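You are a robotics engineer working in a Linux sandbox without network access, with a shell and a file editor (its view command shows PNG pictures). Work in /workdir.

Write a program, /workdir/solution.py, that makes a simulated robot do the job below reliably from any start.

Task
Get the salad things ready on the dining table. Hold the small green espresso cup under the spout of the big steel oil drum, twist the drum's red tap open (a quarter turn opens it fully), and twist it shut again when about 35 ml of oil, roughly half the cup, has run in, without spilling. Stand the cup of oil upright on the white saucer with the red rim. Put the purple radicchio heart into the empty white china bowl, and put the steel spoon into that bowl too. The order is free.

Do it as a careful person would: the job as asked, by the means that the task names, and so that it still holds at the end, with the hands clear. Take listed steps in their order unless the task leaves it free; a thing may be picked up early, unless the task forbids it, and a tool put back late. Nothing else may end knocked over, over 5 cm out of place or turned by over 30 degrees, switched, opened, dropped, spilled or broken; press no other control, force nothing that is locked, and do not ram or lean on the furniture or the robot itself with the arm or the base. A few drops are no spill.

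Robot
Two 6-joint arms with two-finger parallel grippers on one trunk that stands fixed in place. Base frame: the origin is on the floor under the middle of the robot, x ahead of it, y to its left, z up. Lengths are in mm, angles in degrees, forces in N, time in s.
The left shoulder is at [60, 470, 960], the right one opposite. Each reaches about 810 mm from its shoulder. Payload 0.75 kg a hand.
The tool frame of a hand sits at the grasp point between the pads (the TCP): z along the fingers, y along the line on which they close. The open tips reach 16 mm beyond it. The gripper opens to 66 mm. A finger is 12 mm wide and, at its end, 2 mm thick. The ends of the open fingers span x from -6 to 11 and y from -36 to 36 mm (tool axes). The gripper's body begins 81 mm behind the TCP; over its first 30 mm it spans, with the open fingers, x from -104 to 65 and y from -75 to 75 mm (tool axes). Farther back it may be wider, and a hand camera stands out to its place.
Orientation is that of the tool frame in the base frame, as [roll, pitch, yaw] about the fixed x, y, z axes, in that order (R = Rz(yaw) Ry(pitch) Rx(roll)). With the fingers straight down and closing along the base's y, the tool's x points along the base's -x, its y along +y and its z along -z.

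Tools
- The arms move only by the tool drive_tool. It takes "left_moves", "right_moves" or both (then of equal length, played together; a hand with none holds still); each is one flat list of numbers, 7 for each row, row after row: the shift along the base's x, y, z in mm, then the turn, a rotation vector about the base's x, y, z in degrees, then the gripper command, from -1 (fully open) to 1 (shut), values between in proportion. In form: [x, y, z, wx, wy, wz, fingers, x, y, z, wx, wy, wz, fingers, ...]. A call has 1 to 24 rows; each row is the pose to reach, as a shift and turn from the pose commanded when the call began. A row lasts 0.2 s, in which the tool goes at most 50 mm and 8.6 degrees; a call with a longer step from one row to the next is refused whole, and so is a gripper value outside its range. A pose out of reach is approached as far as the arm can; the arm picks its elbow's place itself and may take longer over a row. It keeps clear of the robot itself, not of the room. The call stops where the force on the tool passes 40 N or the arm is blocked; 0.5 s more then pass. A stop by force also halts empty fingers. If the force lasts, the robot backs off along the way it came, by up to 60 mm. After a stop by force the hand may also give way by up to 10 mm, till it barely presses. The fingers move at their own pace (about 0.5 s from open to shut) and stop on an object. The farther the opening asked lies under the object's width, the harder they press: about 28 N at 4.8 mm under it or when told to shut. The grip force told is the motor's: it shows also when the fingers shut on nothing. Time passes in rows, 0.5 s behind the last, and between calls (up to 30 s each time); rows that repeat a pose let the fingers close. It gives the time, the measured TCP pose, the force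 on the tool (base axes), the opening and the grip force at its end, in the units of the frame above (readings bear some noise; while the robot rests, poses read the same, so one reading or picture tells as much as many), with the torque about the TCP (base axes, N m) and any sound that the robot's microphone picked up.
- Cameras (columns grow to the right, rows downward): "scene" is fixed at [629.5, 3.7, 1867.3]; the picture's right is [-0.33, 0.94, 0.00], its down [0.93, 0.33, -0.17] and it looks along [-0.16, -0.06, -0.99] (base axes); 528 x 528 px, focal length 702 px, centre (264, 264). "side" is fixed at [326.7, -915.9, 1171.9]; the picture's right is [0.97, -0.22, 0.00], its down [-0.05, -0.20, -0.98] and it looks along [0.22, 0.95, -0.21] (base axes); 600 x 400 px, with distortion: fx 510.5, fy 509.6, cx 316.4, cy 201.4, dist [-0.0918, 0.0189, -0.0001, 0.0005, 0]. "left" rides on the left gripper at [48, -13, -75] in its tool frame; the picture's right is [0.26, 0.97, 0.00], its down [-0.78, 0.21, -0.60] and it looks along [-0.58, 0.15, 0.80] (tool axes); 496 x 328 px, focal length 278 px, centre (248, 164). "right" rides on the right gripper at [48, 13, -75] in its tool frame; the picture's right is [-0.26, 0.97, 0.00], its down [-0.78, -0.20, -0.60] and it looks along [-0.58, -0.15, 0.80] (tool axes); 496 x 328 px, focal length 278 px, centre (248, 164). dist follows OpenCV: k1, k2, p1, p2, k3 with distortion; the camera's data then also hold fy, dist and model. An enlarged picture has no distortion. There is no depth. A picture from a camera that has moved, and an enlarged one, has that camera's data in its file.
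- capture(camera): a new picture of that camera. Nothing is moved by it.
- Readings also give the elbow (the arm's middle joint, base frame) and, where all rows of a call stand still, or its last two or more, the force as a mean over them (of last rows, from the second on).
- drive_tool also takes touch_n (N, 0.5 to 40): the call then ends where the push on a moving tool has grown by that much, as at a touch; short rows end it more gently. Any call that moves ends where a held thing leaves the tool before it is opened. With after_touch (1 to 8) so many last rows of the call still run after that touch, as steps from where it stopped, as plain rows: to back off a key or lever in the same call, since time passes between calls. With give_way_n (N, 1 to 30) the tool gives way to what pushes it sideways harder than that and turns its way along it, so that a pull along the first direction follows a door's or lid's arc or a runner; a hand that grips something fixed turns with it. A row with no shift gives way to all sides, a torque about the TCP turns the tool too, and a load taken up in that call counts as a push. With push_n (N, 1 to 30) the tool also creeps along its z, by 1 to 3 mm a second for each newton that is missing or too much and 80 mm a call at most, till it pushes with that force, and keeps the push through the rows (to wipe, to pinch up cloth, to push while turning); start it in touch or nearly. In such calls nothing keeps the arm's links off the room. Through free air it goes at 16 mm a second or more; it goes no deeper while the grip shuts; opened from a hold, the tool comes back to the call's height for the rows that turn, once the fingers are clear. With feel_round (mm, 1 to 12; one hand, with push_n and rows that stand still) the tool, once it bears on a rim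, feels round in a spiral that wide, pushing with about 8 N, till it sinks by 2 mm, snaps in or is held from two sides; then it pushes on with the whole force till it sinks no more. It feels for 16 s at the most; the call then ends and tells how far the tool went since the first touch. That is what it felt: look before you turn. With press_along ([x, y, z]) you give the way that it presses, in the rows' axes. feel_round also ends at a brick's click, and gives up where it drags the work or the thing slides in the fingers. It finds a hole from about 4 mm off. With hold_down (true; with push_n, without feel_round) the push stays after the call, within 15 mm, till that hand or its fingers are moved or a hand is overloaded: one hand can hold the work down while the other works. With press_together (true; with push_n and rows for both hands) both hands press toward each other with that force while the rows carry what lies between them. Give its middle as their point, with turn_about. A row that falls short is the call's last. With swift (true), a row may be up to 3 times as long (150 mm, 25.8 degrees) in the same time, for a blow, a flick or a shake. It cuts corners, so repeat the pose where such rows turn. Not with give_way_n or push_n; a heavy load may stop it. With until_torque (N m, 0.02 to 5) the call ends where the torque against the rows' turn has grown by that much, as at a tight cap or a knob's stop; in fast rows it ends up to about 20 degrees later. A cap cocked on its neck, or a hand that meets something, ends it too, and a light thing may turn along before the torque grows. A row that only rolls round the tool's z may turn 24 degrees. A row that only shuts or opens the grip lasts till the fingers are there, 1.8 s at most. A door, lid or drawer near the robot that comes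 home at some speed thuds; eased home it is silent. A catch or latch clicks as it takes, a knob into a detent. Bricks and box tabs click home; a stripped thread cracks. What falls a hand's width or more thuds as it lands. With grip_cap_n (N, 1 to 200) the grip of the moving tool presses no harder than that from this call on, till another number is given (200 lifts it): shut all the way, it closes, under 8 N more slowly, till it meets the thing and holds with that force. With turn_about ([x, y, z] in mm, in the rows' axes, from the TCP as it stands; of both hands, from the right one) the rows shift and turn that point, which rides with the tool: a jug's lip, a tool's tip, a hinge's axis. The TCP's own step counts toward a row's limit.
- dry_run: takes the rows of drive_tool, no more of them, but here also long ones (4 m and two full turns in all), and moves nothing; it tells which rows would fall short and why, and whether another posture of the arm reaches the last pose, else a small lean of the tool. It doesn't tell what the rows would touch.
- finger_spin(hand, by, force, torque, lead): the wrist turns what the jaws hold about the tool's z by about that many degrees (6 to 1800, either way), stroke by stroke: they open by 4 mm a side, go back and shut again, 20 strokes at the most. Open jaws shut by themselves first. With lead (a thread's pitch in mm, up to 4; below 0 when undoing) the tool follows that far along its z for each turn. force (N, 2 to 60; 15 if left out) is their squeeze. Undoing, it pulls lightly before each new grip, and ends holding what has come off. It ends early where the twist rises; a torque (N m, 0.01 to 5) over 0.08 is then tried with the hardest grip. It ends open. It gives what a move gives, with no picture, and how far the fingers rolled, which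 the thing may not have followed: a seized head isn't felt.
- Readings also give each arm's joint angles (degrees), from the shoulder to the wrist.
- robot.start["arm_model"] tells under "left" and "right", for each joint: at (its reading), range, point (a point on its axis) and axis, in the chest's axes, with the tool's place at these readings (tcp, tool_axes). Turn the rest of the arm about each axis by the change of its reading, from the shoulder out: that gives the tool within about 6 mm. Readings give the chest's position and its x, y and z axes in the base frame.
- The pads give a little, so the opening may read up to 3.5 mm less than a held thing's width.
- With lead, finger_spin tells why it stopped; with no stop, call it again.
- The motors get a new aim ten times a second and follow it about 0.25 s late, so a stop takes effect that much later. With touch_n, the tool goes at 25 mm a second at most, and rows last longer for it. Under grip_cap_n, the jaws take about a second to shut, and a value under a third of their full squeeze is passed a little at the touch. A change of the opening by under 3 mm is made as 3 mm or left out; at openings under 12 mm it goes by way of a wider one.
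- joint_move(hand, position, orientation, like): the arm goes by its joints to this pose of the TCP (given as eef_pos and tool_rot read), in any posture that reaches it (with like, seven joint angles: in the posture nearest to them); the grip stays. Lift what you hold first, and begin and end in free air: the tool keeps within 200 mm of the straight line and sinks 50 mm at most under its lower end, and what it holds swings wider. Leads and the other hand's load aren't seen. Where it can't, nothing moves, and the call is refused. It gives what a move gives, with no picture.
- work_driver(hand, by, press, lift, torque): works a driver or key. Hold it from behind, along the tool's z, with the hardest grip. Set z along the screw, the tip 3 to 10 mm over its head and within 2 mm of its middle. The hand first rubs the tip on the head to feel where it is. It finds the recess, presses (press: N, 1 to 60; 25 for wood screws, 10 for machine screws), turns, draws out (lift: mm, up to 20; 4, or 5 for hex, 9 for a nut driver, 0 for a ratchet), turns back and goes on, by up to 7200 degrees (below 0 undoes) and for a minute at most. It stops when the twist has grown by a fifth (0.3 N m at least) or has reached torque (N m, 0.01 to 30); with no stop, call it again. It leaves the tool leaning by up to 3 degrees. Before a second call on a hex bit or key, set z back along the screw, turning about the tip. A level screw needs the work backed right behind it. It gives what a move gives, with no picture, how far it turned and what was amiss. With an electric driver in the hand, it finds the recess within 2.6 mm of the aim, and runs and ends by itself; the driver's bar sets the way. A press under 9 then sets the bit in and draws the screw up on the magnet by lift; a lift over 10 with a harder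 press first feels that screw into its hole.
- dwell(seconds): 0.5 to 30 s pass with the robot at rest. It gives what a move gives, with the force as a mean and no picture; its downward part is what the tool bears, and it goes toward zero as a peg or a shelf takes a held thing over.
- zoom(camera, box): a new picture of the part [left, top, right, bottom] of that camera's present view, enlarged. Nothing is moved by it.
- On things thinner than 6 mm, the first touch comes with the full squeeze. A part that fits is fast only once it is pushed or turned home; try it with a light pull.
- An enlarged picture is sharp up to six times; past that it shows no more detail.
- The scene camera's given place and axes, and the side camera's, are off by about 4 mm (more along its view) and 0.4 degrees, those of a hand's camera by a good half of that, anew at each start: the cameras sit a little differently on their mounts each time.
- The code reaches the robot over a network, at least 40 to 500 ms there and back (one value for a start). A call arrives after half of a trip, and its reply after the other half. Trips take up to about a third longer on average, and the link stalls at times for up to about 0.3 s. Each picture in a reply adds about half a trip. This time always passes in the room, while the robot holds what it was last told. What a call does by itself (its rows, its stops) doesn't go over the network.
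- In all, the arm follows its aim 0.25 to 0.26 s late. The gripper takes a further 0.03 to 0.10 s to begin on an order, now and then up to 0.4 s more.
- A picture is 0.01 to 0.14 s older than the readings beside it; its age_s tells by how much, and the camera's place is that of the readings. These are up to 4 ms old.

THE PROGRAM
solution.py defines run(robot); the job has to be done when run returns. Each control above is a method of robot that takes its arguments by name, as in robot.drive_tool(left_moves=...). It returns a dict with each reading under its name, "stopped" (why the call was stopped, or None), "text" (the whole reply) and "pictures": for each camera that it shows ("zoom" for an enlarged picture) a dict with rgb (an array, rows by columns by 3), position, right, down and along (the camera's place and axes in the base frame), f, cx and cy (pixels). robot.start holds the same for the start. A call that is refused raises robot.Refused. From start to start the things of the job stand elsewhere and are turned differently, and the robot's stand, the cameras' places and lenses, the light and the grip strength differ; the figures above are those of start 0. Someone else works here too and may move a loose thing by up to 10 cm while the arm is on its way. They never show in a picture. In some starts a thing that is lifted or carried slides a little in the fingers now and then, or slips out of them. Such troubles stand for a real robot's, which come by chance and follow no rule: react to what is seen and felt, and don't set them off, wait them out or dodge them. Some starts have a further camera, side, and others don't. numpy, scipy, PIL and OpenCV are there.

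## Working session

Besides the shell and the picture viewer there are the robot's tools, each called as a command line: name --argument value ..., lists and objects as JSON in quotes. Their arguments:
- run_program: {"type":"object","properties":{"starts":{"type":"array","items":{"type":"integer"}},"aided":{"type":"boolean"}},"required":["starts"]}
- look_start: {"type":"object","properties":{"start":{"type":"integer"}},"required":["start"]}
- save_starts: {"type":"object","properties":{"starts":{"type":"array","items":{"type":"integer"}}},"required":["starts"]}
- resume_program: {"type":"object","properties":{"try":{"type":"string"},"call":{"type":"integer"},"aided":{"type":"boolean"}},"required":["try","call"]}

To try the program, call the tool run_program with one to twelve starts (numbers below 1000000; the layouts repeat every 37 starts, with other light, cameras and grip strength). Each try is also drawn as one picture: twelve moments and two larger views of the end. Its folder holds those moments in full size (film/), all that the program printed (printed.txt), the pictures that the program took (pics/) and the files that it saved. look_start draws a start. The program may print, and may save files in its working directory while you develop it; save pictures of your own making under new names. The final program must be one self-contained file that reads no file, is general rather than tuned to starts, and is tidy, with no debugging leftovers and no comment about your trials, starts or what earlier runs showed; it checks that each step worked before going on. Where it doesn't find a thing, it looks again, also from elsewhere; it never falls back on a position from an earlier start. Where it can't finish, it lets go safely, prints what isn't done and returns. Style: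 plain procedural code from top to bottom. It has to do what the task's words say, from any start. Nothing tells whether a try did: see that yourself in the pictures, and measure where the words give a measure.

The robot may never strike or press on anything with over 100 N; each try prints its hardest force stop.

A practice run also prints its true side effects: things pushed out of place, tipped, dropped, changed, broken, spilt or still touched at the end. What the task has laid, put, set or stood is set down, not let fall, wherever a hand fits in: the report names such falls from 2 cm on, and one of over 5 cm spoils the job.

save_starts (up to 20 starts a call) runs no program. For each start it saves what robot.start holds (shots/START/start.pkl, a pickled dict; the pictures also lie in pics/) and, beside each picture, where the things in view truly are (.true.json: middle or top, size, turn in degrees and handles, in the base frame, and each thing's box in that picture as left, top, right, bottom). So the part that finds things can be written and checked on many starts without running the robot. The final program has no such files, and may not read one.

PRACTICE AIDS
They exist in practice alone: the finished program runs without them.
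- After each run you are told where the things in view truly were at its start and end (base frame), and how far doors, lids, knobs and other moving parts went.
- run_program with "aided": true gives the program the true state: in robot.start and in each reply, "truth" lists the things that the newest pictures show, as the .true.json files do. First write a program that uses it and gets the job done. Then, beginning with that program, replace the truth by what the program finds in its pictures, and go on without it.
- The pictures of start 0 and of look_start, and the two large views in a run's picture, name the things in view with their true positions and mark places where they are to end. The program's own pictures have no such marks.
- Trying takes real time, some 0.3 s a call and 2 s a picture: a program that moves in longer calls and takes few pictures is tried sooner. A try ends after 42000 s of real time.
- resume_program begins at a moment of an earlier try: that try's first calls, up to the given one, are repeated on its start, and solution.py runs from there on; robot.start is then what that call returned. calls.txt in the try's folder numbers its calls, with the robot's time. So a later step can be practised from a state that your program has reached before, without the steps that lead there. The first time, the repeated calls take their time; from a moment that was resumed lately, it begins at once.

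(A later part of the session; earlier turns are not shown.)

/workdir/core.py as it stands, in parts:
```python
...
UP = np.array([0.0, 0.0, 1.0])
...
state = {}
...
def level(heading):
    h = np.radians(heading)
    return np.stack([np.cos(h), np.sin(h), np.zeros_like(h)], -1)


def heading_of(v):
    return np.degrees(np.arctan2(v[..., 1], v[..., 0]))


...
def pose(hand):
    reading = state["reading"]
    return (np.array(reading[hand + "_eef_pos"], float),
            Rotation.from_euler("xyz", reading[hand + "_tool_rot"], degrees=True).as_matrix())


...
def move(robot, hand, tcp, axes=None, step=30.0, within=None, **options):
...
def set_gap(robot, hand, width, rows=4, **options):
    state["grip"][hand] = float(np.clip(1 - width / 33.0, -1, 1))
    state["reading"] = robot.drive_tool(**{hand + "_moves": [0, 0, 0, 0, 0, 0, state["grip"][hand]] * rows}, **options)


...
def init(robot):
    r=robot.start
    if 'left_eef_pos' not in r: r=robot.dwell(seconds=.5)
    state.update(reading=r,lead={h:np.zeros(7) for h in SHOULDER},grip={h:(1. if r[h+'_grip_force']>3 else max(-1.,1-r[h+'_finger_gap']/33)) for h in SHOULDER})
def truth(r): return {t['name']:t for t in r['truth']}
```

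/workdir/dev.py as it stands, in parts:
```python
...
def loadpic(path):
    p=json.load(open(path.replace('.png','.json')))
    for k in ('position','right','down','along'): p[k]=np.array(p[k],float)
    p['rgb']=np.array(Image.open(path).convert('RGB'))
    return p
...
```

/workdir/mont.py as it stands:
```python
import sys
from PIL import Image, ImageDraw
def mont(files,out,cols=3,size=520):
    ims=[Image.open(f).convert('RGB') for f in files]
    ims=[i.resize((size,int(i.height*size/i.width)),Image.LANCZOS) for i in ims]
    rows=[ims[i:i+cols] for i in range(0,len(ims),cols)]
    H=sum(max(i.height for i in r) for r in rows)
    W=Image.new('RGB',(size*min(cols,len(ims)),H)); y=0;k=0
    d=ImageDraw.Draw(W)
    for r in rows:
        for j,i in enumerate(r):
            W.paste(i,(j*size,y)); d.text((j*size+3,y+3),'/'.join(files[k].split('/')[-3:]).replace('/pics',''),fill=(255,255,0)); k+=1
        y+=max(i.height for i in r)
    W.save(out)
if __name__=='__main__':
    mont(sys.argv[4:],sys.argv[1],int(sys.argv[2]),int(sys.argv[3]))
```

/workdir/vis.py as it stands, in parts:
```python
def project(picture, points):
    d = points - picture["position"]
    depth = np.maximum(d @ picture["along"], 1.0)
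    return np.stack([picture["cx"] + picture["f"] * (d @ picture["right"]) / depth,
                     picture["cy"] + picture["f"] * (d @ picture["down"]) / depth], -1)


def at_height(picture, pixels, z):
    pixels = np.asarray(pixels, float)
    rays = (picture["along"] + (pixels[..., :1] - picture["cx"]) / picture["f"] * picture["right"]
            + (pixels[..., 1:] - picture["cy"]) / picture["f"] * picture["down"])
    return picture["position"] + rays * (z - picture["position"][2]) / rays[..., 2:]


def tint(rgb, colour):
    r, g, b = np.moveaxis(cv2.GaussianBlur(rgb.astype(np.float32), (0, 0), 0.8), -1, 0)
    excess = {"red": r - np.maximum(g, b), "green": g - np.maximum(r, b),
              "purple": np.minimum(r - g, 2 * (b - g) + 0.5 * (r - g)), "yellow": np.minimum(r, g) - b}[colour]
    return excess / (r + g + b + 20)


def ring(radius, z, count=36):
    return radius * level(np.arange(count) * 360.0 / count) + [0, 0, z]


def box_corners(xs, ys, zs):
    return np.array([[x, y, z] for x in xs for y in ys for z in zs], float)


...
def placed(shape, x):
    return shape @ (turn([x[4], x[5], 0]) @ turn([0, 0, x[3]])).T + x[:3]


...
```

```bash
cd /workdir && cut -c1-260 runs/008_start1/printed.txt | head -90; ls runs/008_start1/pics | grep png
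```

```text
t=72.8 move left err [-0.2  0.2 -4.4] [-0.1  0.2  0.3] F [6.9, -6.4, -4.2] q [ 39.2  42.3   0.   83.5 -24.9   9.1  28.8]
t=74.4 move left err [-1.3  0.8 -4.6] [0.3 0.5 0.2] F [7.3, -6.0, -6.2] q [ 39.2  42.1   0.   83.4 -24.2   9.7  28.1]
t=76.0 move left err [-1.4  0.2 -4. ] [ 0.3  0.3 -0.4] F [6.1, -5.0, -6.9] q [ 39.2  42.1   0.   83.5 -23.2   9.3  26.5]
t=77.6 move left err [-0.1  1.9 -3.5] [0.4 0.2 0.1] F [3.7, -4.3, -8.8] q [ 39.1  42.    0.   83.5 -24.8   9.5  28.2]
t=81.4 move left err [-4.3 -0.7 -3.4] [ 0.6  0.1 -0.6] F [-18.5, 12.5, 3.9] q [36.5 49.4  0.  68.7 -6.9 16.6  7.8]
t=83.0 move left err [-1.6 -1.2 -3.6] [ 0.3  0.5 -0. ] F [-21.0, 13.7, 2.0] q [36.4 49.9  0.  67.5 -6.7 17.4  8.3]
t=84.5 move left err [ 0.8  1.4 -3.7] [-0.3  0.2 -0. ] F [15.7, -13.7, -9.2] q [35.9 49.9  0.  68.  -4.8 16.3  6.4]
t=86.1 move left err [ 2.2  3.1 -1.9] [0.5 0.  0.1] F [-2.7, 4.8, -10.1] q [35.9 49.8  0.  67.6 -7.  17.2  8. ]
t=87.9 move left err [3.6 1.7 9. ] [-0.9 -0.7  0.6] F [2.0, 1.0, 4.7] q [36.  49.9  0.  67.8 -8.9 15.8 10.6]
t=92.9 move left err [-0.6  0.8  2.1] [-0.1  0.  -0.1] F [15.3, -11.5, -6.5] q [ 36.1  41.2   0.   82.1 -11.2  10.6  13.1]
t=95.4 move left err [ 2.5 -0.8  5.4] [-0.2 -0.2  0.1] F [12.8, -10.3, -6.1] q [ 35.8  28.1   0.   98.3 -15.5   7.1  17.4]
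{'name': 'espresso cup', 'centre': [602.0, 77.0, 817.0], 'size': [77.0, 55.0, 52.0], 'yaw': 139.0, 'tilt': 0, 'foot_top_z': [790.0, 843.0]}
t=99.5 move right err [-0.7  0.3  1.2] [-0.2  0.1  0.2] F [-0.6, 1.6, -8.4] q [  46.2   41.1    0.    76.4 -142.2    9.3  -35.3]
lever [625.3  70.2 919.  224.8   4.2  -6.5] 0.8 [593.7  38.7 913. ]
t=102.1 move right err [0.5 0.5 4.1] [ 0.6 -1.   0.2] F [-10.8, -5.0, 10.4] q [  44.8   48.4    0.    61.7 -107.1    4.6  -71.4]
t=103.5 move right err [-0.5  0.8  0.3] [ 0.2  0.2 -0.4] F [-7.3, -7.8, 9.5] q [ 45.   48.6   0.   61.2 -90.8   4.9 -87. ]
lever [623.4  60.8 907.5 222.7  13.9 -15.2] 0.8984375 [592.5  32.2 891.7]
t=107.5 move right err [-2.2 -2.3 -1.8] [-0.6  0.6  0.1] F [0.4, -1.8, 4.1] q [  44.4   52.1    0.    65.4 -149.3    7.9  -28.8]
t=108.9 move right err [0.4 1.1 1.7] [ 0.3 -0.1  0.2] F [-14.1, -8.9, 7.9] q [  44.4   52.7    0.    64.2 -151.6    8.3  -26.4]
t=110.3 move right err [ 0.6 -1.3 -2.1] [-0.1  0.1 -0.3] F [11.9, 6.1, -4.6] q [  44.4   52.7    0.    64.6 -148.8    8.6  -29.1]
t=111.7 move right err [0.2 1.9 1.8] [-0.1  0.   0. ] F [-3.2, -0.5, -5.1] q [  44.6   52.7    0.    63.8 -146.5    7.8  -31.6]
lever [614.8  66.1 915.5 221.9   6.   -7.8] 0.7228915662650602 [581.9  36.5 907.9]
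t=114.3 move right err [ 0.2 -0.8 -5.7] [-0.2  0.1  0.2] F [17.6, 9.4, -11.3] q [  45.4   50.4    0.    66.5 -144.7    8.4  -33.2]
t=115.9 move right err [-0.2  0.7  0.9] [-0.2  0.1 -0.1] F [1.9, 2.3, -8.7] q [  45.7   49.9    0.    66.1 -137.7    8.   -39.9]
lever [623.   69.6 917.1 224.2   5.1  -6.9] 0.9722222222222222 [591.1  38.5 910.4]
{'name': 'oil tap', 'centre': [592.0, 54.0, 904.0], 'handles': [[584.0, 46.0, 904.0]], 'moves': 'turns', 'axis': [0.0, 0.0, 1.0], 'pivot': [608.0, 71.0, 902.0], 'now': -0.0, 'shut_open': [0.0, 90.0]}
119.2 v -3.7568762406414993 F [-1.6, 2.2, -6.3] now -0.0 {'name': 'espresso cup', 'centre': [602.0, 77.0, 817.0], 'size': [77.0, 55.0, 52.0], 'yaw': 139.0, 'tilt': 0, 'foot_top_z': [790.0, 843.0]} []
121.1 v -11.322918799337494 F [-1.2, 2.1, -5.1] now 0.0 {'name': 'espresso cup', 'centre': [602.0, 77.0, 817.0], 'size': [77.0, 55.0, 52.0], 'yaw': 139.0, 'tilt': 0, 'foot_top_z': [790.0, 843.0]} []
123.1 v -11.817893546168095 F [-4.4, 0.9, -4.2] now 0.0 {'name': 'espresso cup', 'centre': [602.0, 77.0, 817.0], 'size': [77.0, 55.0, 52.0], 'yaw': 139.0, 'tilt': 0, 'foot_top_z': [790.0, 843.0]} []
125.0 v -12.10073625864273 F [-0.3, 4.3, -7.2] now 0.1 {'name': 'espresso cup', 'centre': [602.0, 77.0, 817.0], 'size': [77.0, 55.0, 52.0], 'yaw': 139.0, 'tilt': 0, 'foot_top_z': [790.0, 843.0]} []
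126.9 v -15.35342745210088 F [-1.5, 4.1, -5.8] now 6.9 {'name': 'espresso cup', 'centre': [602.0, 77.0, 817.0], 'size': [77.0, 55.0, 52.0], 'yaw': 139.0, 'tilt': 0, 'foot_top_z': [790.0, 843.0]} []
128.8 v -20.020332207932096 F [3.9, 6.1, -6.2] now 15.2 {'name': 'espresso cup', 'centre': [602.0, 77.0, 817.0], 'size': [77.0, 55.0, 52.0], 'yaw': 139.0, 'tilt': 0, 'foot_top_z': [790.0, 843.0]} []
130.6 v -24.757947641881948 F [4.4, 6.6, -6.1] now 23.0 {'name': 'espresso cup', 'centre': [602.0, 77.0, 817.0], 'size': [77.0, 55.0, 52.0], 'yaw': 139.0, 'tilt': 0, 'foot_top_z': [790.0, 843.0]} []
133.3 23.6
135.9 23.7
138.6 23.9
141.3 24.0
clock: 141.3
left_eef_pos: [534.7, 136.6, 888.7]
left_tool_rot: [-179.7, 47.5, 147.3]
left_force: [3.0, -1.9, -1.4]
left_mean force: [3.05, -1.91, -1.81]
left_ft_torque: [0.0, 0.05, 0.07]
left_finger_gap: 65.9
left_grip_force: 0.1
left_joint angles: [35.7, 27.2, 0.0, 98.7, -15.5, 6.9, 17.4]
left_elbow: [214.0, 358.8, 1199.8]
right_eef_pos: [601.1, 18.1, 922.8]
right_tool_rot: [-178.7, -71.2, 39.4]
right_force: [2.9, 5.9, -4.7]
right_mean force: [3.76, 5.16, -4.65]
right_ft_torque: [0.15, -0.12, -0.04]
right_finger_gap: 30.2
right_grip_force: 1.0
right_joint angles: [42.5, 49.3, 0.0, 65.0, -163.0, 5.8, -15.9]
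right_elbow: [256.0, -290.0, 1111.0]
chest position: [0.0, -0.1, 960.0]
chest axes: [[1.0, 0.0, 0.0001], [0.0, 1.0, 0.0], [-0.0001, 0.0, 1.0]]
144.3 v 5.364801236665028 F [11.1, 1.9, -0.2] {'name': 'oil tap', 'centre': [591.0, 55.0, 904.0], 'handles': [[583.0, 47.0, 904.0]], 'moves': 'turns', 'axis': [0.0, 0.0, 1.0], 'pivot': [608.0, 72.0, 902.0], 'now': -0.0, 'shut_open': [0.0, 90.0]}
145.4 v 4.5869837773598094 F [12.3, 2.7, -1.6] -0.0
147.4 v 4.940537167953083 F [10.3, -2.3, -0.3] -0.0
149.2 v 5.364801236664962 F [5.9, -7.4, 1.1] -0.0
t=152.1 move right err [-18.1  15.3 -20.7] [-1.   1.2  1.6] F [-7.7, -5.0, 6.8] q [  47.5   51.6    0.    66.3 -139.1    8.4  -38.2]
t=154.3 move right err [-3.   1.9 -5.9] [-0.3  0.5  0.7] F [0.7, 3.0, -6.9] q [  45.7   50.3    0.    66.4 -143.2    7.8  -34.6]
t=155.9 move right err [ 3.1 -0.9  1. ] [ 0.1 -0.2 -0.6] F [0.8, 0.8, -7.4] q [  45.5   50.2    0.    65.7 -136.9    8.4  -40.6]
t=157.3 move right err [-1.8  0.3 -0.9] [-0.3  0.3  0.4] F [14.5, 10.7, -11.4] q [  45.6   49.7    0.    66.6 -141.1    7.7  -36.7]
t=161.6 move right err [ 2.3 -0.2  1.2] [ 0.  -0.4 -0.1] F [14.5, 11.5, -9.7] q [  45.5   43.3    0.    72.9 -141.4    8.4  -36.5]
t=163.0 move right err [-0.9  1.3  1.1] [-0.   0.4 -0. ] F [14.3, 11.7, -9.7] q [  45.8   43.     0.    73.2 -138.2    8.1  -39.2]
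[{'name': 'espresso cup', 'centre': [602.0, 76.0, 817.0], 'size': [77.0, 55.0, 52.0], 'yaw': 141.0, 'tilt': 0, 'foot_top_z': [790.0, 843.0]}, {'name': 'saucer', 'centre': [354.0, 48.0, 797.0], 'size': [116.0, 116.0, 15.0], 'yaw': 89.0, 'tilt': 0, 'foot_top_z':
060_right.png
077_left.png
080_zoom.png
084_zoom.png
090_zoom.png
094_zoom.png
095_right.png
096_side.png
098_zoom.png
100_zoom.png
103_zoom.png
105_zoom.png
107_zoom.png
109_zoom.png
112_zoom.png
114_zoom.png
116_zoom.png
119_zoom.png
121_zoom.png
122_left.png
125_zoom.png
128_zoom.png
130_zoom.png
140_right.png
141_zoom.png
```

View /workdir/runs/008_start1/film.png

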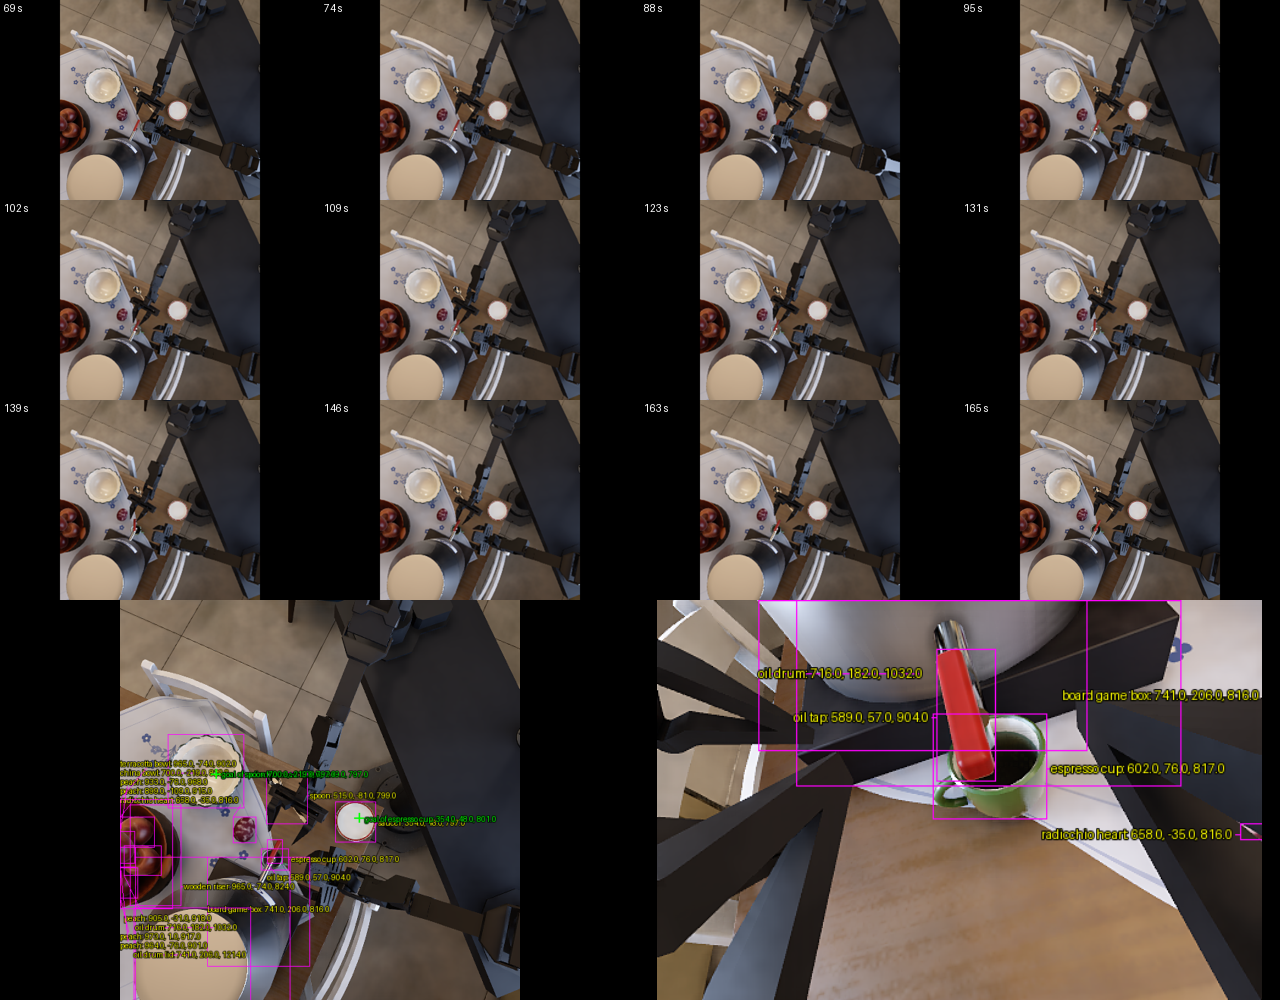

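```bash
cd /workdir && P=runs/008_start1/pics; python mont.py /tmp/m.png 4 330 $P/105_zoom.png $P/107_zoom.png $P/109_zoom.png $P/112_zoom.png $P/114_zoom.png $P/116_zoom.png $P/119_zoom.png $P/121_zoom.png $P/125_zoom.png $P/130_zoom.png $P/141_zoom.png $P/122_left.png; sed -n 70,130p runs/008_start1/calls.txt | cut -c1-150; cat $P/112_zoom.json
```

```text
70 111.7 s drive_tool
71 112.2 s zoom
72 114.3 s drive_tool
73 115.9 s drive_tool
74 116.3 s zoom
75 117.1 s capture
76 117.8 s capture
77 119.2 s drive_tool
78 119.7 s zoom
79 121.1 s drive_tool
80 121.7 s zoom
81 123.1 s drive_tool
82 123.5 s zoom
83 125.0 s drive_tool
84 125.5 s zoom
85 126.9 s drive_tool
86 127.4 s zoom
87 128.8 s drive_tool
88 129.2 s zoom
89 130.6 s drive_tool
90 131.1 s zoom
91 133.3 s dwell
92 133.7 s zoom
93 135.9 s dwell
94 136.4 s zoom
95 138.6 s dwell
96 139.1 s zoom
97 141.3 s dwell
98 141.8 s zoom
99 142.5 s capture
100 144.3 s drive_tool
101 145.4 s drive_tool
102 145.9 s zoom
103 147.4 s drive_tool
104 147.8 s zoom
105 149.2 s drive_tool
106 149.7 s zoom
107 152.1 s drive_tool
108 154.3 s drive_tool
109 155.9 s drive_tool
110 157.3 s drive_tool
111 159.2 s drive_tool
112 161.6 s drive_tool
113 163.0 s drive_tool
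114 163.5 s capture
115 164.2 s zoom
{"position": [566.6, -26.6, 989.2], "right": [0.5655, -0.7865, -0.2481], "down": [-0.7562, -0.3745, -0.5365], "along": [0.329, 0.491, -0.8066], "f": 367.3, "cx": 248.0, "cy": 137.5, "age_s": 0.023}
```

View /tmp/m.png

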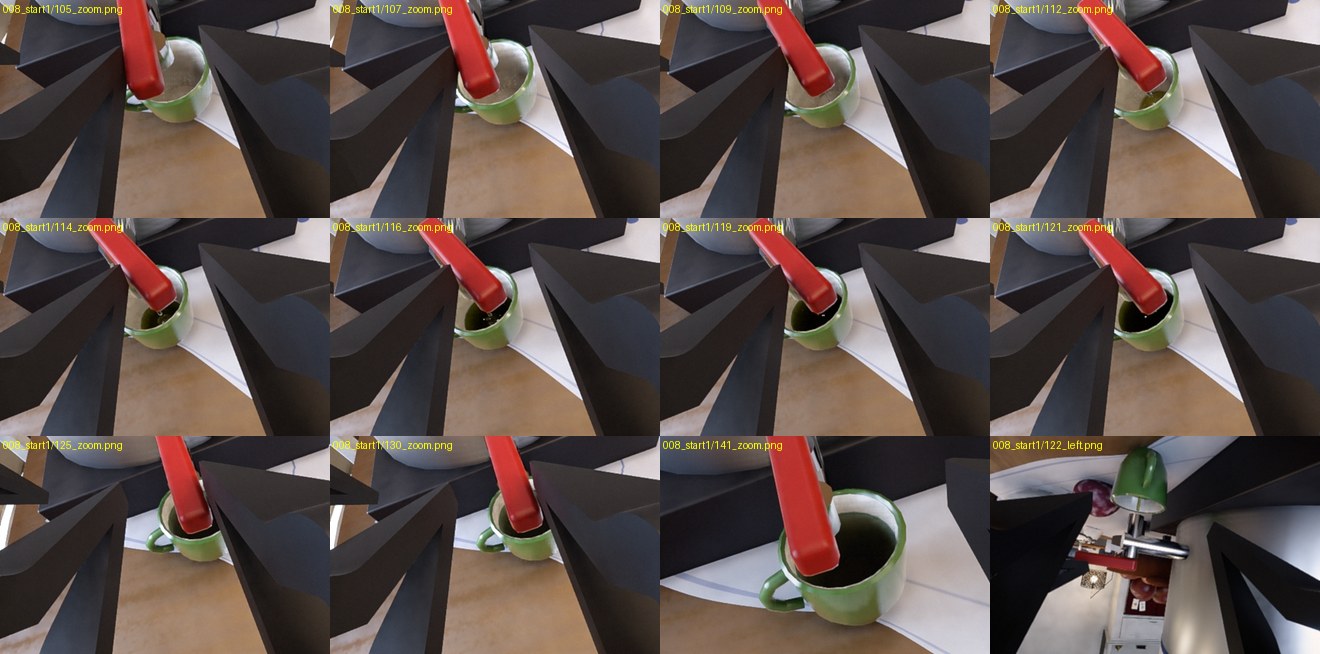

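```bash
cd /workdir && P=runs/008_start1/pics; python - <<'EOF'
from PIL import Image
P='/workdir/runs/008_start1/pics/'
ims=[]
for n in ('109','112','114','116','119','121'):
    im=Image.open(P+n+'_zoom.png').crop((160,55,310,205)).resize((420,420),Image.LANCZOS); ims.append(im)
ims.append(Image.open(P+'141_zoom.png').crop((140,50,400,310)).resize((420,420),Image.LANCZOS))
ims.append(Image.open(P+'122_left.png').rotate(180).crop((200,150,360,310)).resize((420,420),Image.LANCZOS))
ims.append(Image.open(P+'140_right.png').crop((200,80,340,220)).resize((420,420),Image.LANCZOS))
M=Image.new('RGB',(1260,1260))
for i,im in enumerate(ims): M.paste(im,(i%3*420,i//3*420))
M.save('/tmp/m.png')
EOF
```

```text
(no output)
```

View /tmp/m.png

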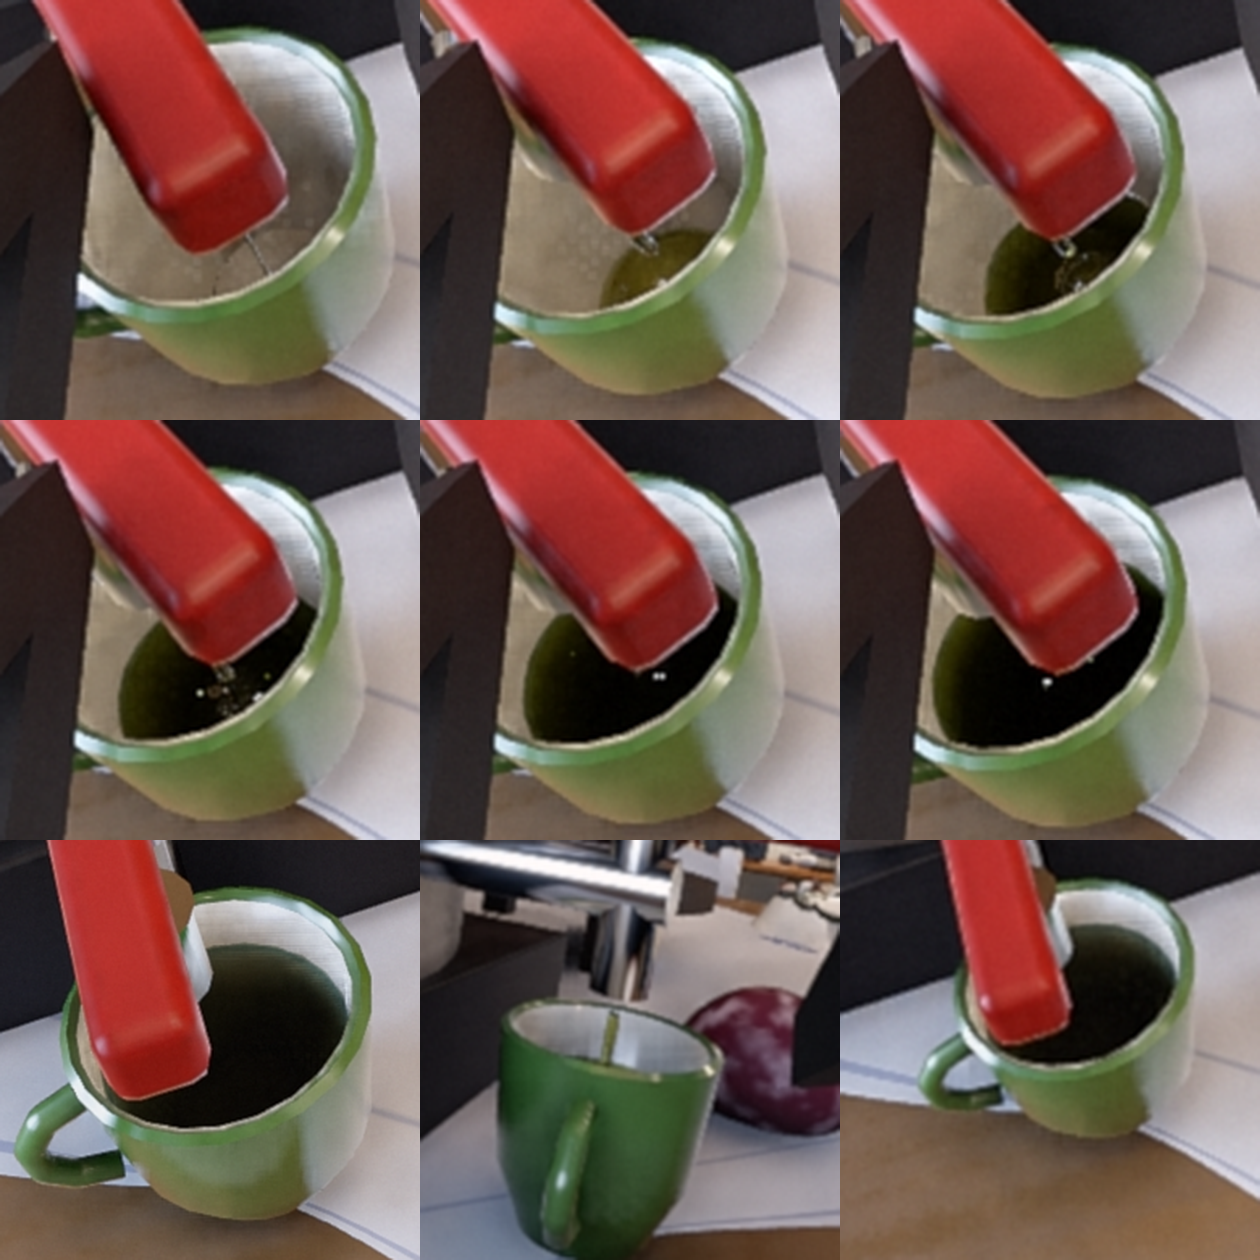

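```bash
cd /workdir
cat > o1.py <<'EOF'
exec(open('core.py').read()); exec(open('vis.py').read())
from dev import loadpic
from PIL import Image
P='runs/008_start1/pics/'
ims=[]
for n,t in (('109',129.2),('112',131.1),('114',133.7),('116',136.4),('119',139.1),('121',141.8),('125',145.9),('141',164.2)):
    p=loadpic(P+n+'_zoom.png'); rgb=p['rgb']
    K=4
    big=dict(p,rgb=cv2.resize(rgb,None,fx=K,fy=K,interpolation=cv2.INTER_CUBIC),f=p['f']*K,cx=p['cx']*K,cy=p['cy']*K)
    g=tint(big['rgb'],'green'); 
    c=project(big,np.array([622,70,850.]))
    r=int(big['f']*48/160); x0,y0=int(c[0]-r),int(c[1]-r)
    crop=big['rgb'][y0:y0+2*r,x0:x0+2*r].astype(float)
    gg=g[y0:y0+2*r,x0:x0+2*r]
    b=crop[...,2]/(crop.sum(-1)+10)
    a=np.hstack([crop,np.repeat(np.clip(128+gg*1000,0,255)[...,None],3,-1),np.repeat(np.clip(b*600,0,255)[...,None],3,-1)]).astype(np.uint8)
    ims.append(cv2.resize(a,(750,250),interpolation=cv2.INTER_AREA))
Image.fromarray(np.hstack([np.vstack(ims[:4]),np.vstack(ims[4:])])).save('/tmp/m.png')
EOF
python o1.py
```

```text
(no output)
```

View /tmp/m.png

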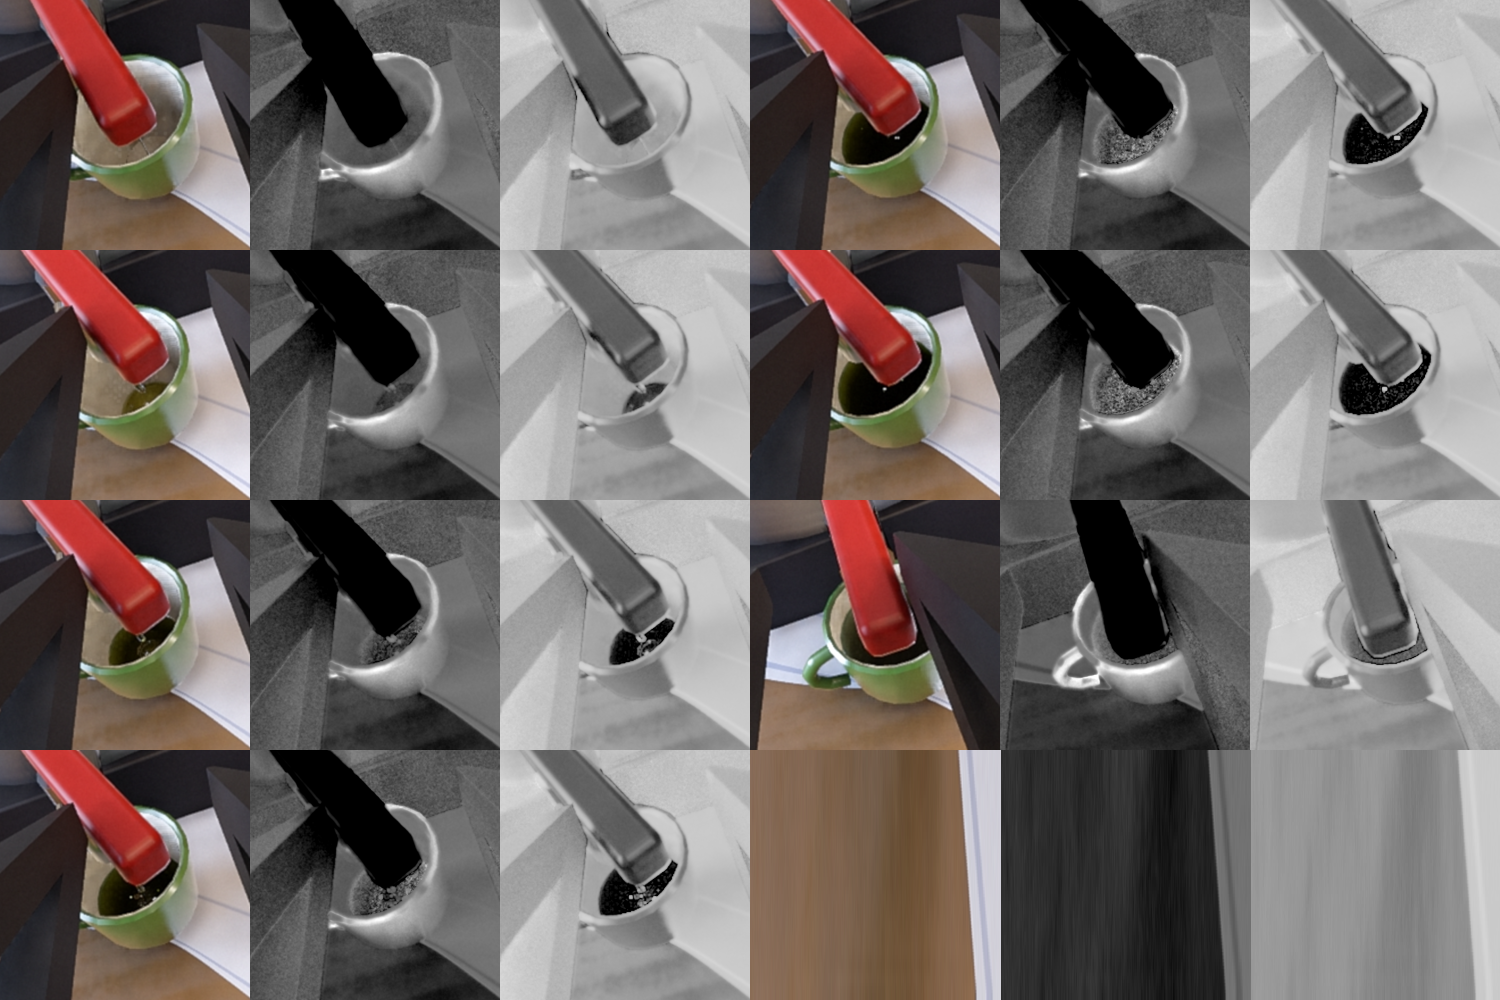

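```bash
cd /workdir && cat > o2.py <<'EOF'
exec(open('core.py').read()); exec(open('vis.py').read())
from dev import loadpic
from PIL import Image
import time
def sample(image, pixels):
    flat = (pixels.reshape(-1, pixels.shape[-2], 2) - 0.5).astype(np.float32)
    return cv2.remap(image, flat[..., 0], flat[..., 1], cv2.INTER_LINEAR, borderValue=np.nan).reshape(pixels.shape[:-1])
def fit_mouth(p, hidden, guess, doubt, coarse=True):
    r,g,b=np.moveaxis(cv2.GaussianBlur(p['rgb'].astype(np.float32),(0,0),0.8),-1,0)
    green=(g-(r+b)/2)/(np.maximum(r+g+b,150)+20); green[hidden]=np.nan
    x=np.array(guess,float); doubt=np.array(doubt,float)
    if coarse:
        steps=np.arange(-20,20.1,1.25)
        shifts=box_corners(steps,steps,np.arange(-18,19,6))@np.array([p['right'],p['down'],p['along']])
        out,inn=(sample(green,project(p,placed(ring(rr,0),x)+shifts[:,None])) for rr in (26.3,23))
        sc=np.nan_to_num(np.clip(out-inn,-.04,.04)).mean(1)
        x[:3]+=shifts[sc.argmax()]
    around=ring(1,0,90)
    for reach in (4,2.5,1.5):
        radii=25+np.arange(-reach-1,reach+1.01,.25)
        px=project(p,placed(around[:,None]*radii[:,None],x))
        v=sample(green,px); step=v[:,8:]-v[:,:-8]
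        step=(v[:,4:]-v[:,:-4]); step=step[:,2:-2]
        ok=~np.isnan(step).any(1); step=np.nan_to_num(step); k=step.argmax(1)
        ok&=step.max(1)>.012
        e=px[np.arange(90),k+4][ok]
        def res(x):
            n=placed(UP,x)-x[:3]
            rays=at_height(p,e,x[2])-p['position']
            hit=p['position']+rays*((x[:3]-p['position'])@n/(rays@n))[:,None]
            d=(np.linalg.norm(hit-x[:3],axis=1)-25)/.4
            return np.r_[np.sign(d)*np.sqrt(np.log1p(d*d)),(x-guess)/doubt]
        s=least_squares(res,x,x_scale=doubt,max_nfev=15); x=s.x
    return x,e,np.mean(np.abs(s.fun[:-6])<.9)*ok.mean()
if __name__=='__main__':
  P='runs/008_start1/pics/'
  ims=[]
  for n,t in (('105',125),('109',129.2),('112',131.1),('114',133.7),('116',136.4),('119',139.1),('121',141.8),('141',164.2),('140',163)):
    p=loadpic(P+n+('_zoom.png' if n!='140' else '_right.png')); rgb=p['rgb']
    K=3 if n!='141' else 1
    p=dict(p,rgb=cv2.resize(rgb,None,fx=K,fy=K,interpolation=cv2.INTER_CUBIC),f=p['f']*K,cx=p['cx']*K,cy=p['cy']*K)
    hid=cv2.dilate((tint(p['rgb'],'red')>.2).astype(np.uint8),np.ones((7,7)))>0
    t0=time.time()
    x,e,q=fit_mouth(p,hid,[628,72,862,0,4,-5],[15,15,15,1,5,5])
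    print(n,x,q,time.time()-t0)
    im=p['rgb'].copy()
    for a in e: cv2.circle(im,tuple(int(z) for z in a),1,(255,255,0),-1)
    for a in project(p,placed(ring(25,0,60),x)): cv2.circle(im,tuple(int(z) for z in a),1,(0,255,255),-1)
    # unwrap
    far=heading_of(x[:3]-p['position']); phi=far+np.arange(100,-100,-1.); hs=np.arange(52,0,-.25)
    rin=np.interp(hs,[0,15.6,33,50.5],[14.2,22,23.9,25])
    W=placed(level(phi)[None]*rin[:,None,None]+(hs-51.3)[:,None,None]*UP,x)
    uv=project(p,W).astype(np.float32)-.5
    un=cv2.remap(p['rgb'],uv[...,0],uv[...,1],cv2.INTER_LINEAR)
    for h in range(10,52,10): un[int((52-h)*4),::4]=(0,255,255)
    c=project(p,x[:3]); r=int(p['f']*36/np.linalg.norm(x[:3]-p['position']))
    crop=cv2.getRectSubPix(im,(2*r,2*r),tuple(c))
    ims.append(np.hstack([cv2.resize(crop,(260,260)),cv2.resize(un,(230,260))]))
  Image.fromarray(np.vstack([np.hstack(ims[i:i+3]) for i in (0,3,6)])).save('/tmp/m.png')
EOF
python o2.py
```

```text
105 [622.7  64.7 862.8   0.   -4.1  -7.5] 0.4222222222222222 0.0867607593536377
109 [622.1  65.1 864.4  -0.   -3.   -7.8] 0.5888888888888889 0.06366133689880371
112 [622.1  65.9 863.8   0.   -1.6  -8.2] 0.5 0.06263995170593262
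114 [622.2  65.7 864.1  -0.   -1.2  -7.9] 0.5333333333333333 0.07047367095947266
116 [621.8  65.5 864.5   0.   -1.4  -7.4] 0.5555555555555556 0.0663442611694336
119 [622.4  65.7 864.1  -0.   -2.4  -8.1] 0.5333333333333333 0.06582069396972656
121 [622.5  64.4 864.6  -0.   -2.   -8.1] 0.5222222222222223 0.06784248352050781
141 [625.   60.9 863.6  -0.   -5.7  -7.8] 0.5 0.04992485046386719
140 [626.7  62.7 860.4   0.   -3.6  -9.1] 0.45555555555555555 0.07649517059326172
```

View /tmp/m.png

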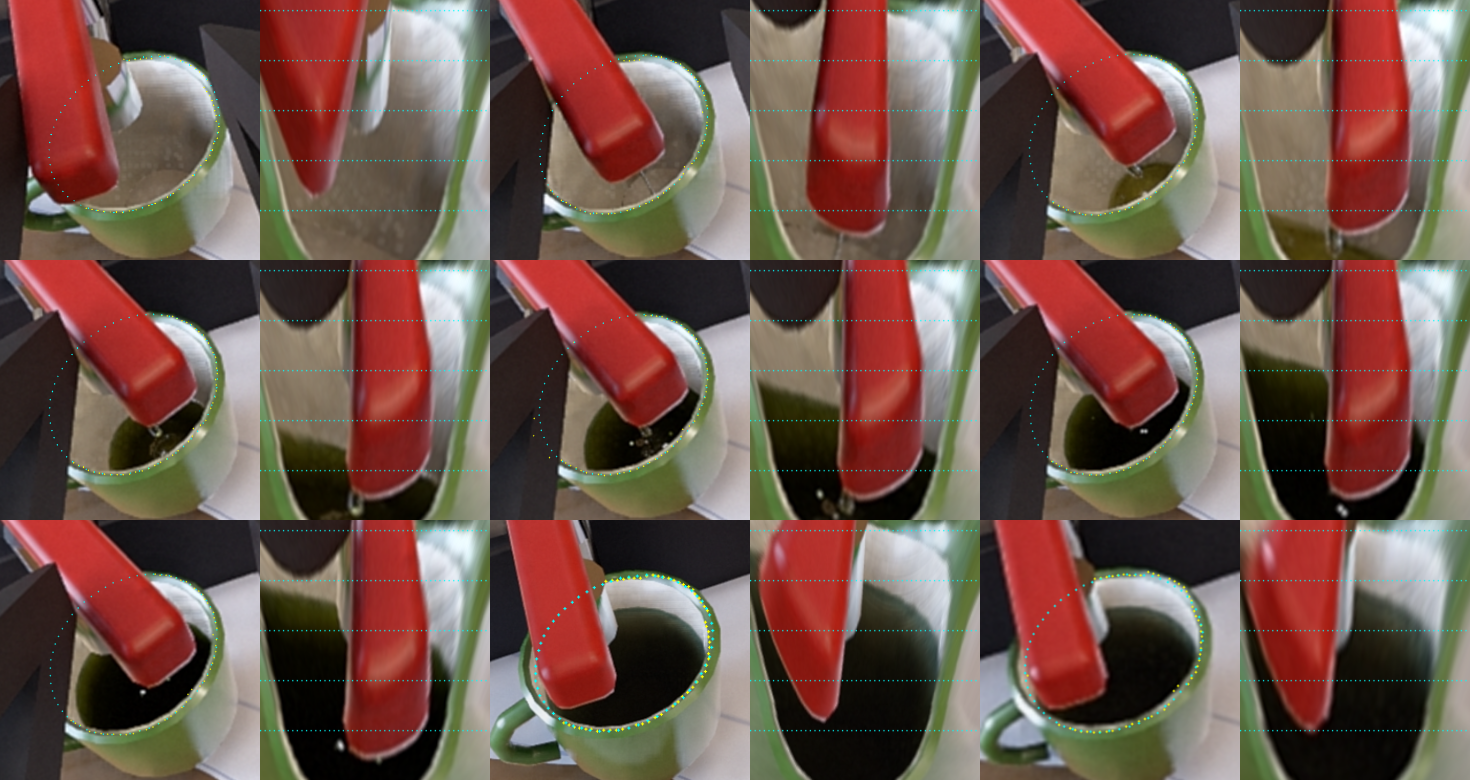

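```bash
cd /workdir && cat > e6.py <<'EOF'
VIEWS={}
def run(robot):
    init(robot); state['grip']['right']=1-30/33
    u=level(225.); v=level(135.)
    now=truth(robot.start)['oil tap']['now']; t0=robot.start['clock']
    T=5.5 if now>20 else 16
    while True:
        rr=robot.zoom(camera='right',box=[190,85,340,185]); print(rr['clock'],truth(rr)['oil tap']['now'])
        if rr['clock']-t0>T: break
        robot.dwell(seconds=.5 if now>20 else 2)
    d=v*(50 if now>20 else 46)
    rr=state['reading']=robot.drive_tool(right_moves=[float(a) for i in (1,2,3) for a in (*(d*i/3),0,0,0,state['grip']['right'])])
    print(rr['clock'],'F',rr['right_force'],truth(rr).get('oil tap'))
    rr=state['reading']=robot.drive_tool(right_moves=[*(-v*14),0,0,0,state['grip']['right']])
    set_gap(robot,'right',66)
    P,R=pose('right')
    move(robot,'right',P+u*10+[0,0,25]-v*25,within=3,step=10)
    for k in range(3):
        r=robot.zoom(camera='right',box=[130,70,340,210]); print(r['clock'],truth(r).get('oil tap')); robot.dwell(seconds=2)
    robot.capture(camera='side'); robot.capture(camera='left')
EOF
cat core.py vis.py e6.py > solution.py
```

```text
(no output)
```

resume_program --try "runs/008_start1" --call 89 --aided true

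```text
start 1: the program crashed; ended at 132 s after 1 calls; force stops 0; side effects: spilled 6 ml, which were soaked up; oil drum tap is still touched; picture: runs/009_start1/film.png
truly, at the start (base frame, mm): espresso cup middle [460.0, 134.0, 816.0], turned 135.0 degrees; saucer middle [354.0, 48.0, 797.0], turned 89.0 degrees; radicchio heart middle [658.0, -35.0, 816.0], turned 135.0 degrees; china bowl middle [700.0, -219.0, 829.0], turned 135.0 degrees; spoon middle [515.0, -81.0, 799.0], turned -72.0 degrees; oil tap middle [592.0, 54.0, 904.0], turned to 0.0 degrees (shut 0.0, open 90.0)
truly, at the end (base frame, mm): espresso cup middle [602.0, 77.0, 817.0], turned 139.0 degrees; saucer middle [354.0, 48.0, 797.0], turned 89.0 degrees; radicchio heart middle [658.0, -35.0, 816.0], turned 135.0 degrees; china bowl middle [700.0, -219.0, 829.0], turned 135.0 degrees; spoon middle [515.0, -81.0, 799.0], turned -72.0 degrees; oil tap middle [600.0, 49.0, 905.0], turned to 23.5 degrees (shut 0.0, open 90.0); board game box middle [743.0, 205.0, 816.0], turned 135.0 degrees; oil drum middle [718.0, 181.0, 1032.0], turned -45.0 degrees; peach middle [905.0, -31.0, 918.0], turned 40.0 degrees; peach middle [899.0, -109.0, 915.0], turned -85.0 degrees; peach middle [933.0, -76.0, 968.0], turned -130.0 degrees; peach middle [973.0, 1.0, 917.0], turned 27.0 degrees; peach middle [964.0, -76.0, 901.0], turned -94.0 degrees; terracotta bowl middle [965.0, -74.0, 902.0], turned 147.0 degrees; wooden riser middle [965.0, -74.0, 824.0], turned 135.0 degrees; oil drum lid middle [743.0, 206.0, 1214.0], turned -45.0 degrees
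truly, parts that move: oil tap turns from 0 (shut) to 90 (open) degrees: 0 at the start, 0 to 23.5 on the way, 23.5 at the end
Traceback (most recent call last):
  File "solution.py", line 304, in run
    rr=robot.zoom(camera='right',box=[190,85,340,185]); print(rr['clock'],truth(rr)['oil tap']['now'])
                                                              ~~^^^^^^^^^
KeyError: 'clock'
```

resume_program --try "runs/008_start1" --call 87 --aided true

```text
start 1: the program crashed; ended at 130 s after 1 calls; force stops 0; side effects: spilled 7 ml, which were soaked up; oil drum tap is still touched; picture: runs/010_start1/film.png
truly, at the start (base frame, mm): espresso cup middle [460.0, 134.0, 816.0], turned 135.0 degrees; saucer middle [354.0, 48.0, 797.0], turned 89.0 degrees; radicchio heart middle [658.0, -35.0, 816.0], turned 135.0 degrees; china bowl middle [700.0, -219.0, 829.0], turned 135.0 degrees; spoon middle [515.0, -81.0, 799.0], turned -72.0 degrees; oil tap middle [592.0, 54.0, 904.0], turned to 0.0 degrees (shut 0.0, open 90.0)
truly, at the end (base frame, mm): espresso cup middle [602.0, 77.0, 817.0], turned 139.0 degrees; saucer middle [354.0, 48.0, 797.0], turned 89.0 degrees; radicchio heart middle [658.0, -35.0, 816.0], turned 135.0 degrees; china bowl middle [700.0, -219.0, 829.0], turned 135.0 degrees; spoon middle [515.0, -81.0, 799.0], turned -72.0 degrees; oil tap middle [598.0, 50.0, 904.0], turned to 16.3 degrees (shut 0.0, open 90.0); board game box middle [743.0, 205.0, 816.0], turned 135.0 degrees; oil drum middle [719.0, 181.0, 1032.0], turned -45.0 degrees; peach middle [905.0, -31.0, 918.0], turned 40.0 degrees; peach middle [899.0, -109.0, 915.0], turned -85.0 degrees; peach middle [933.0, -76.0, 968.0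], turned -130.0 degrees; peach middle [973.0, 1.0, 917.0], turned 27.0 degrees; peach middle [964.0, -76.0, 901.0], turned -94.0 degrees; terracotta bowl middle [965.0, -74.0, 902.0], turned 147.0 degrees; oil drum lid middle [743.0, 206.0, 1214.0], turned -45.0 degrees; wooden riser middle [965.0, -74.0, 824.0], turned 135.0 degrees
truly, parts that move: oil tap turns from 0 (shut) to 90 (open) degrees: 0 at the start, 0 to 16.3 on the way, 16.3 at the end
Traceback (most recent call last):
  File "solution.py", line 304, in run
    rr=robot.zoom(camera='right',box=[190,85,340,185]); print(rr['clock'],truth(rr)['oil tap']['now'])
                                                              ~~^^^^^^^^^
KeyError: 'clock'
```

```bash
cd /workdir && cat > solution.py <<'EOF'
def run(robot):
    print(robot.start['clock'], [t for t in robot.start['truth'] if 'tap' in t['name']])
    r=robot.zoom(camera='right',box=[190,85,340,185]); print(list(r), r['text'])
EOF
```

```text
(no output)
```

resume_program --try "runs/008_start1" --call 83 --aided true

```text
start 1: the program ran to its end; ended at 126 s after 1 calls; force stops 0; side effects: oil drum tap is still touched; picture: runs/011_start1/film.png
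truly, at the start (base frame, mm): espresso cup middle [460.0, 134.0, 816.0], turned 135.0 degrees; saucer middle [354.0, 48.0, 797.0], turned 89.0 degrees; radicchio heart middle [658.0, -35.0, 816.0], turned 135.0 degrees; china bowl middle [700.0, -219.0, 829.0], turned 135.0 degrees; spoon middle [515.0, -81.0, 799.0], turned -72.0 degrees; oil tap middle [592.0, 54.0, 904.0], turned to 0.0 degrees (shut 0.0, open 90.0)
truly, at the end (base frame, mm): espresso cup middle [602.0, 77.0, 817.0], turned 139.0 degrees; saucer middle [354.0, 48.0, 797.0], turned 89.0 degrees; radicchio heart middle [658.0, -35.0, 816.0], turned 135.0 degrees; china bowl middle [700.0, -219.0, 829.0], turned 135.0 degrees; spoon middle [515.0, -81.0, 799.0], turned -72.0 degrees; oil tap middle [592.0, 54.0, 904.0], turned to 1.4 degrees (shut 0.0, open 90.0); board game box middle [743.0, 205.0, 816.0], turned 135.0 degrees; oil drum middle [718.0, 181.0, 1032.0], turned -45.0 degrees; peach middle [905.0, -31.0, 918.0], turned 40.0 degrees; peach middle [899.0, -109.0, 915.0], turned -85.0 degrees; peach middle [933.0, -76.0, 968.0], turned -130.0 degrees; peach middle [973.0, 1.0, 917.0], turned 27.0 degrees; oil drum lid middle [743.0, 206.0, 1214.0], turned -45.0 degrees; peach middle [964.0, -76.0, 901.0], turned -94.0 degrees; terracotta bowl middle [965.0, -74.0, 902.0], turned 147.0 degrees; wooden riser middle [965.0, -74.0, 824.0], turned 135.0 degrees
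truly, parts that move: oil tap turns from 0 (shut) to 90 (open) degrees: 0 at the start, 0 to 1.4 on the way, 1.4 at the end
125.0 [{'name': 'oil tap', 'centre': [592.0, 54.0, 904.0], 'handles': [[584.0, 46.0, 904.0]], 'moves': 'turns', 'axis': [0.0, 0.0, 1.0], 'pivot': [609.0, 70.0, 902.0], 'now': 0.1, 'shut_open': [0.0, 90.0]}]
['stopped', 'text', '3.28 times; it has an f, cx and cy of its own', 'truth', 'pictures'] 3.28 times; it has an f, cx and cy of its own
```

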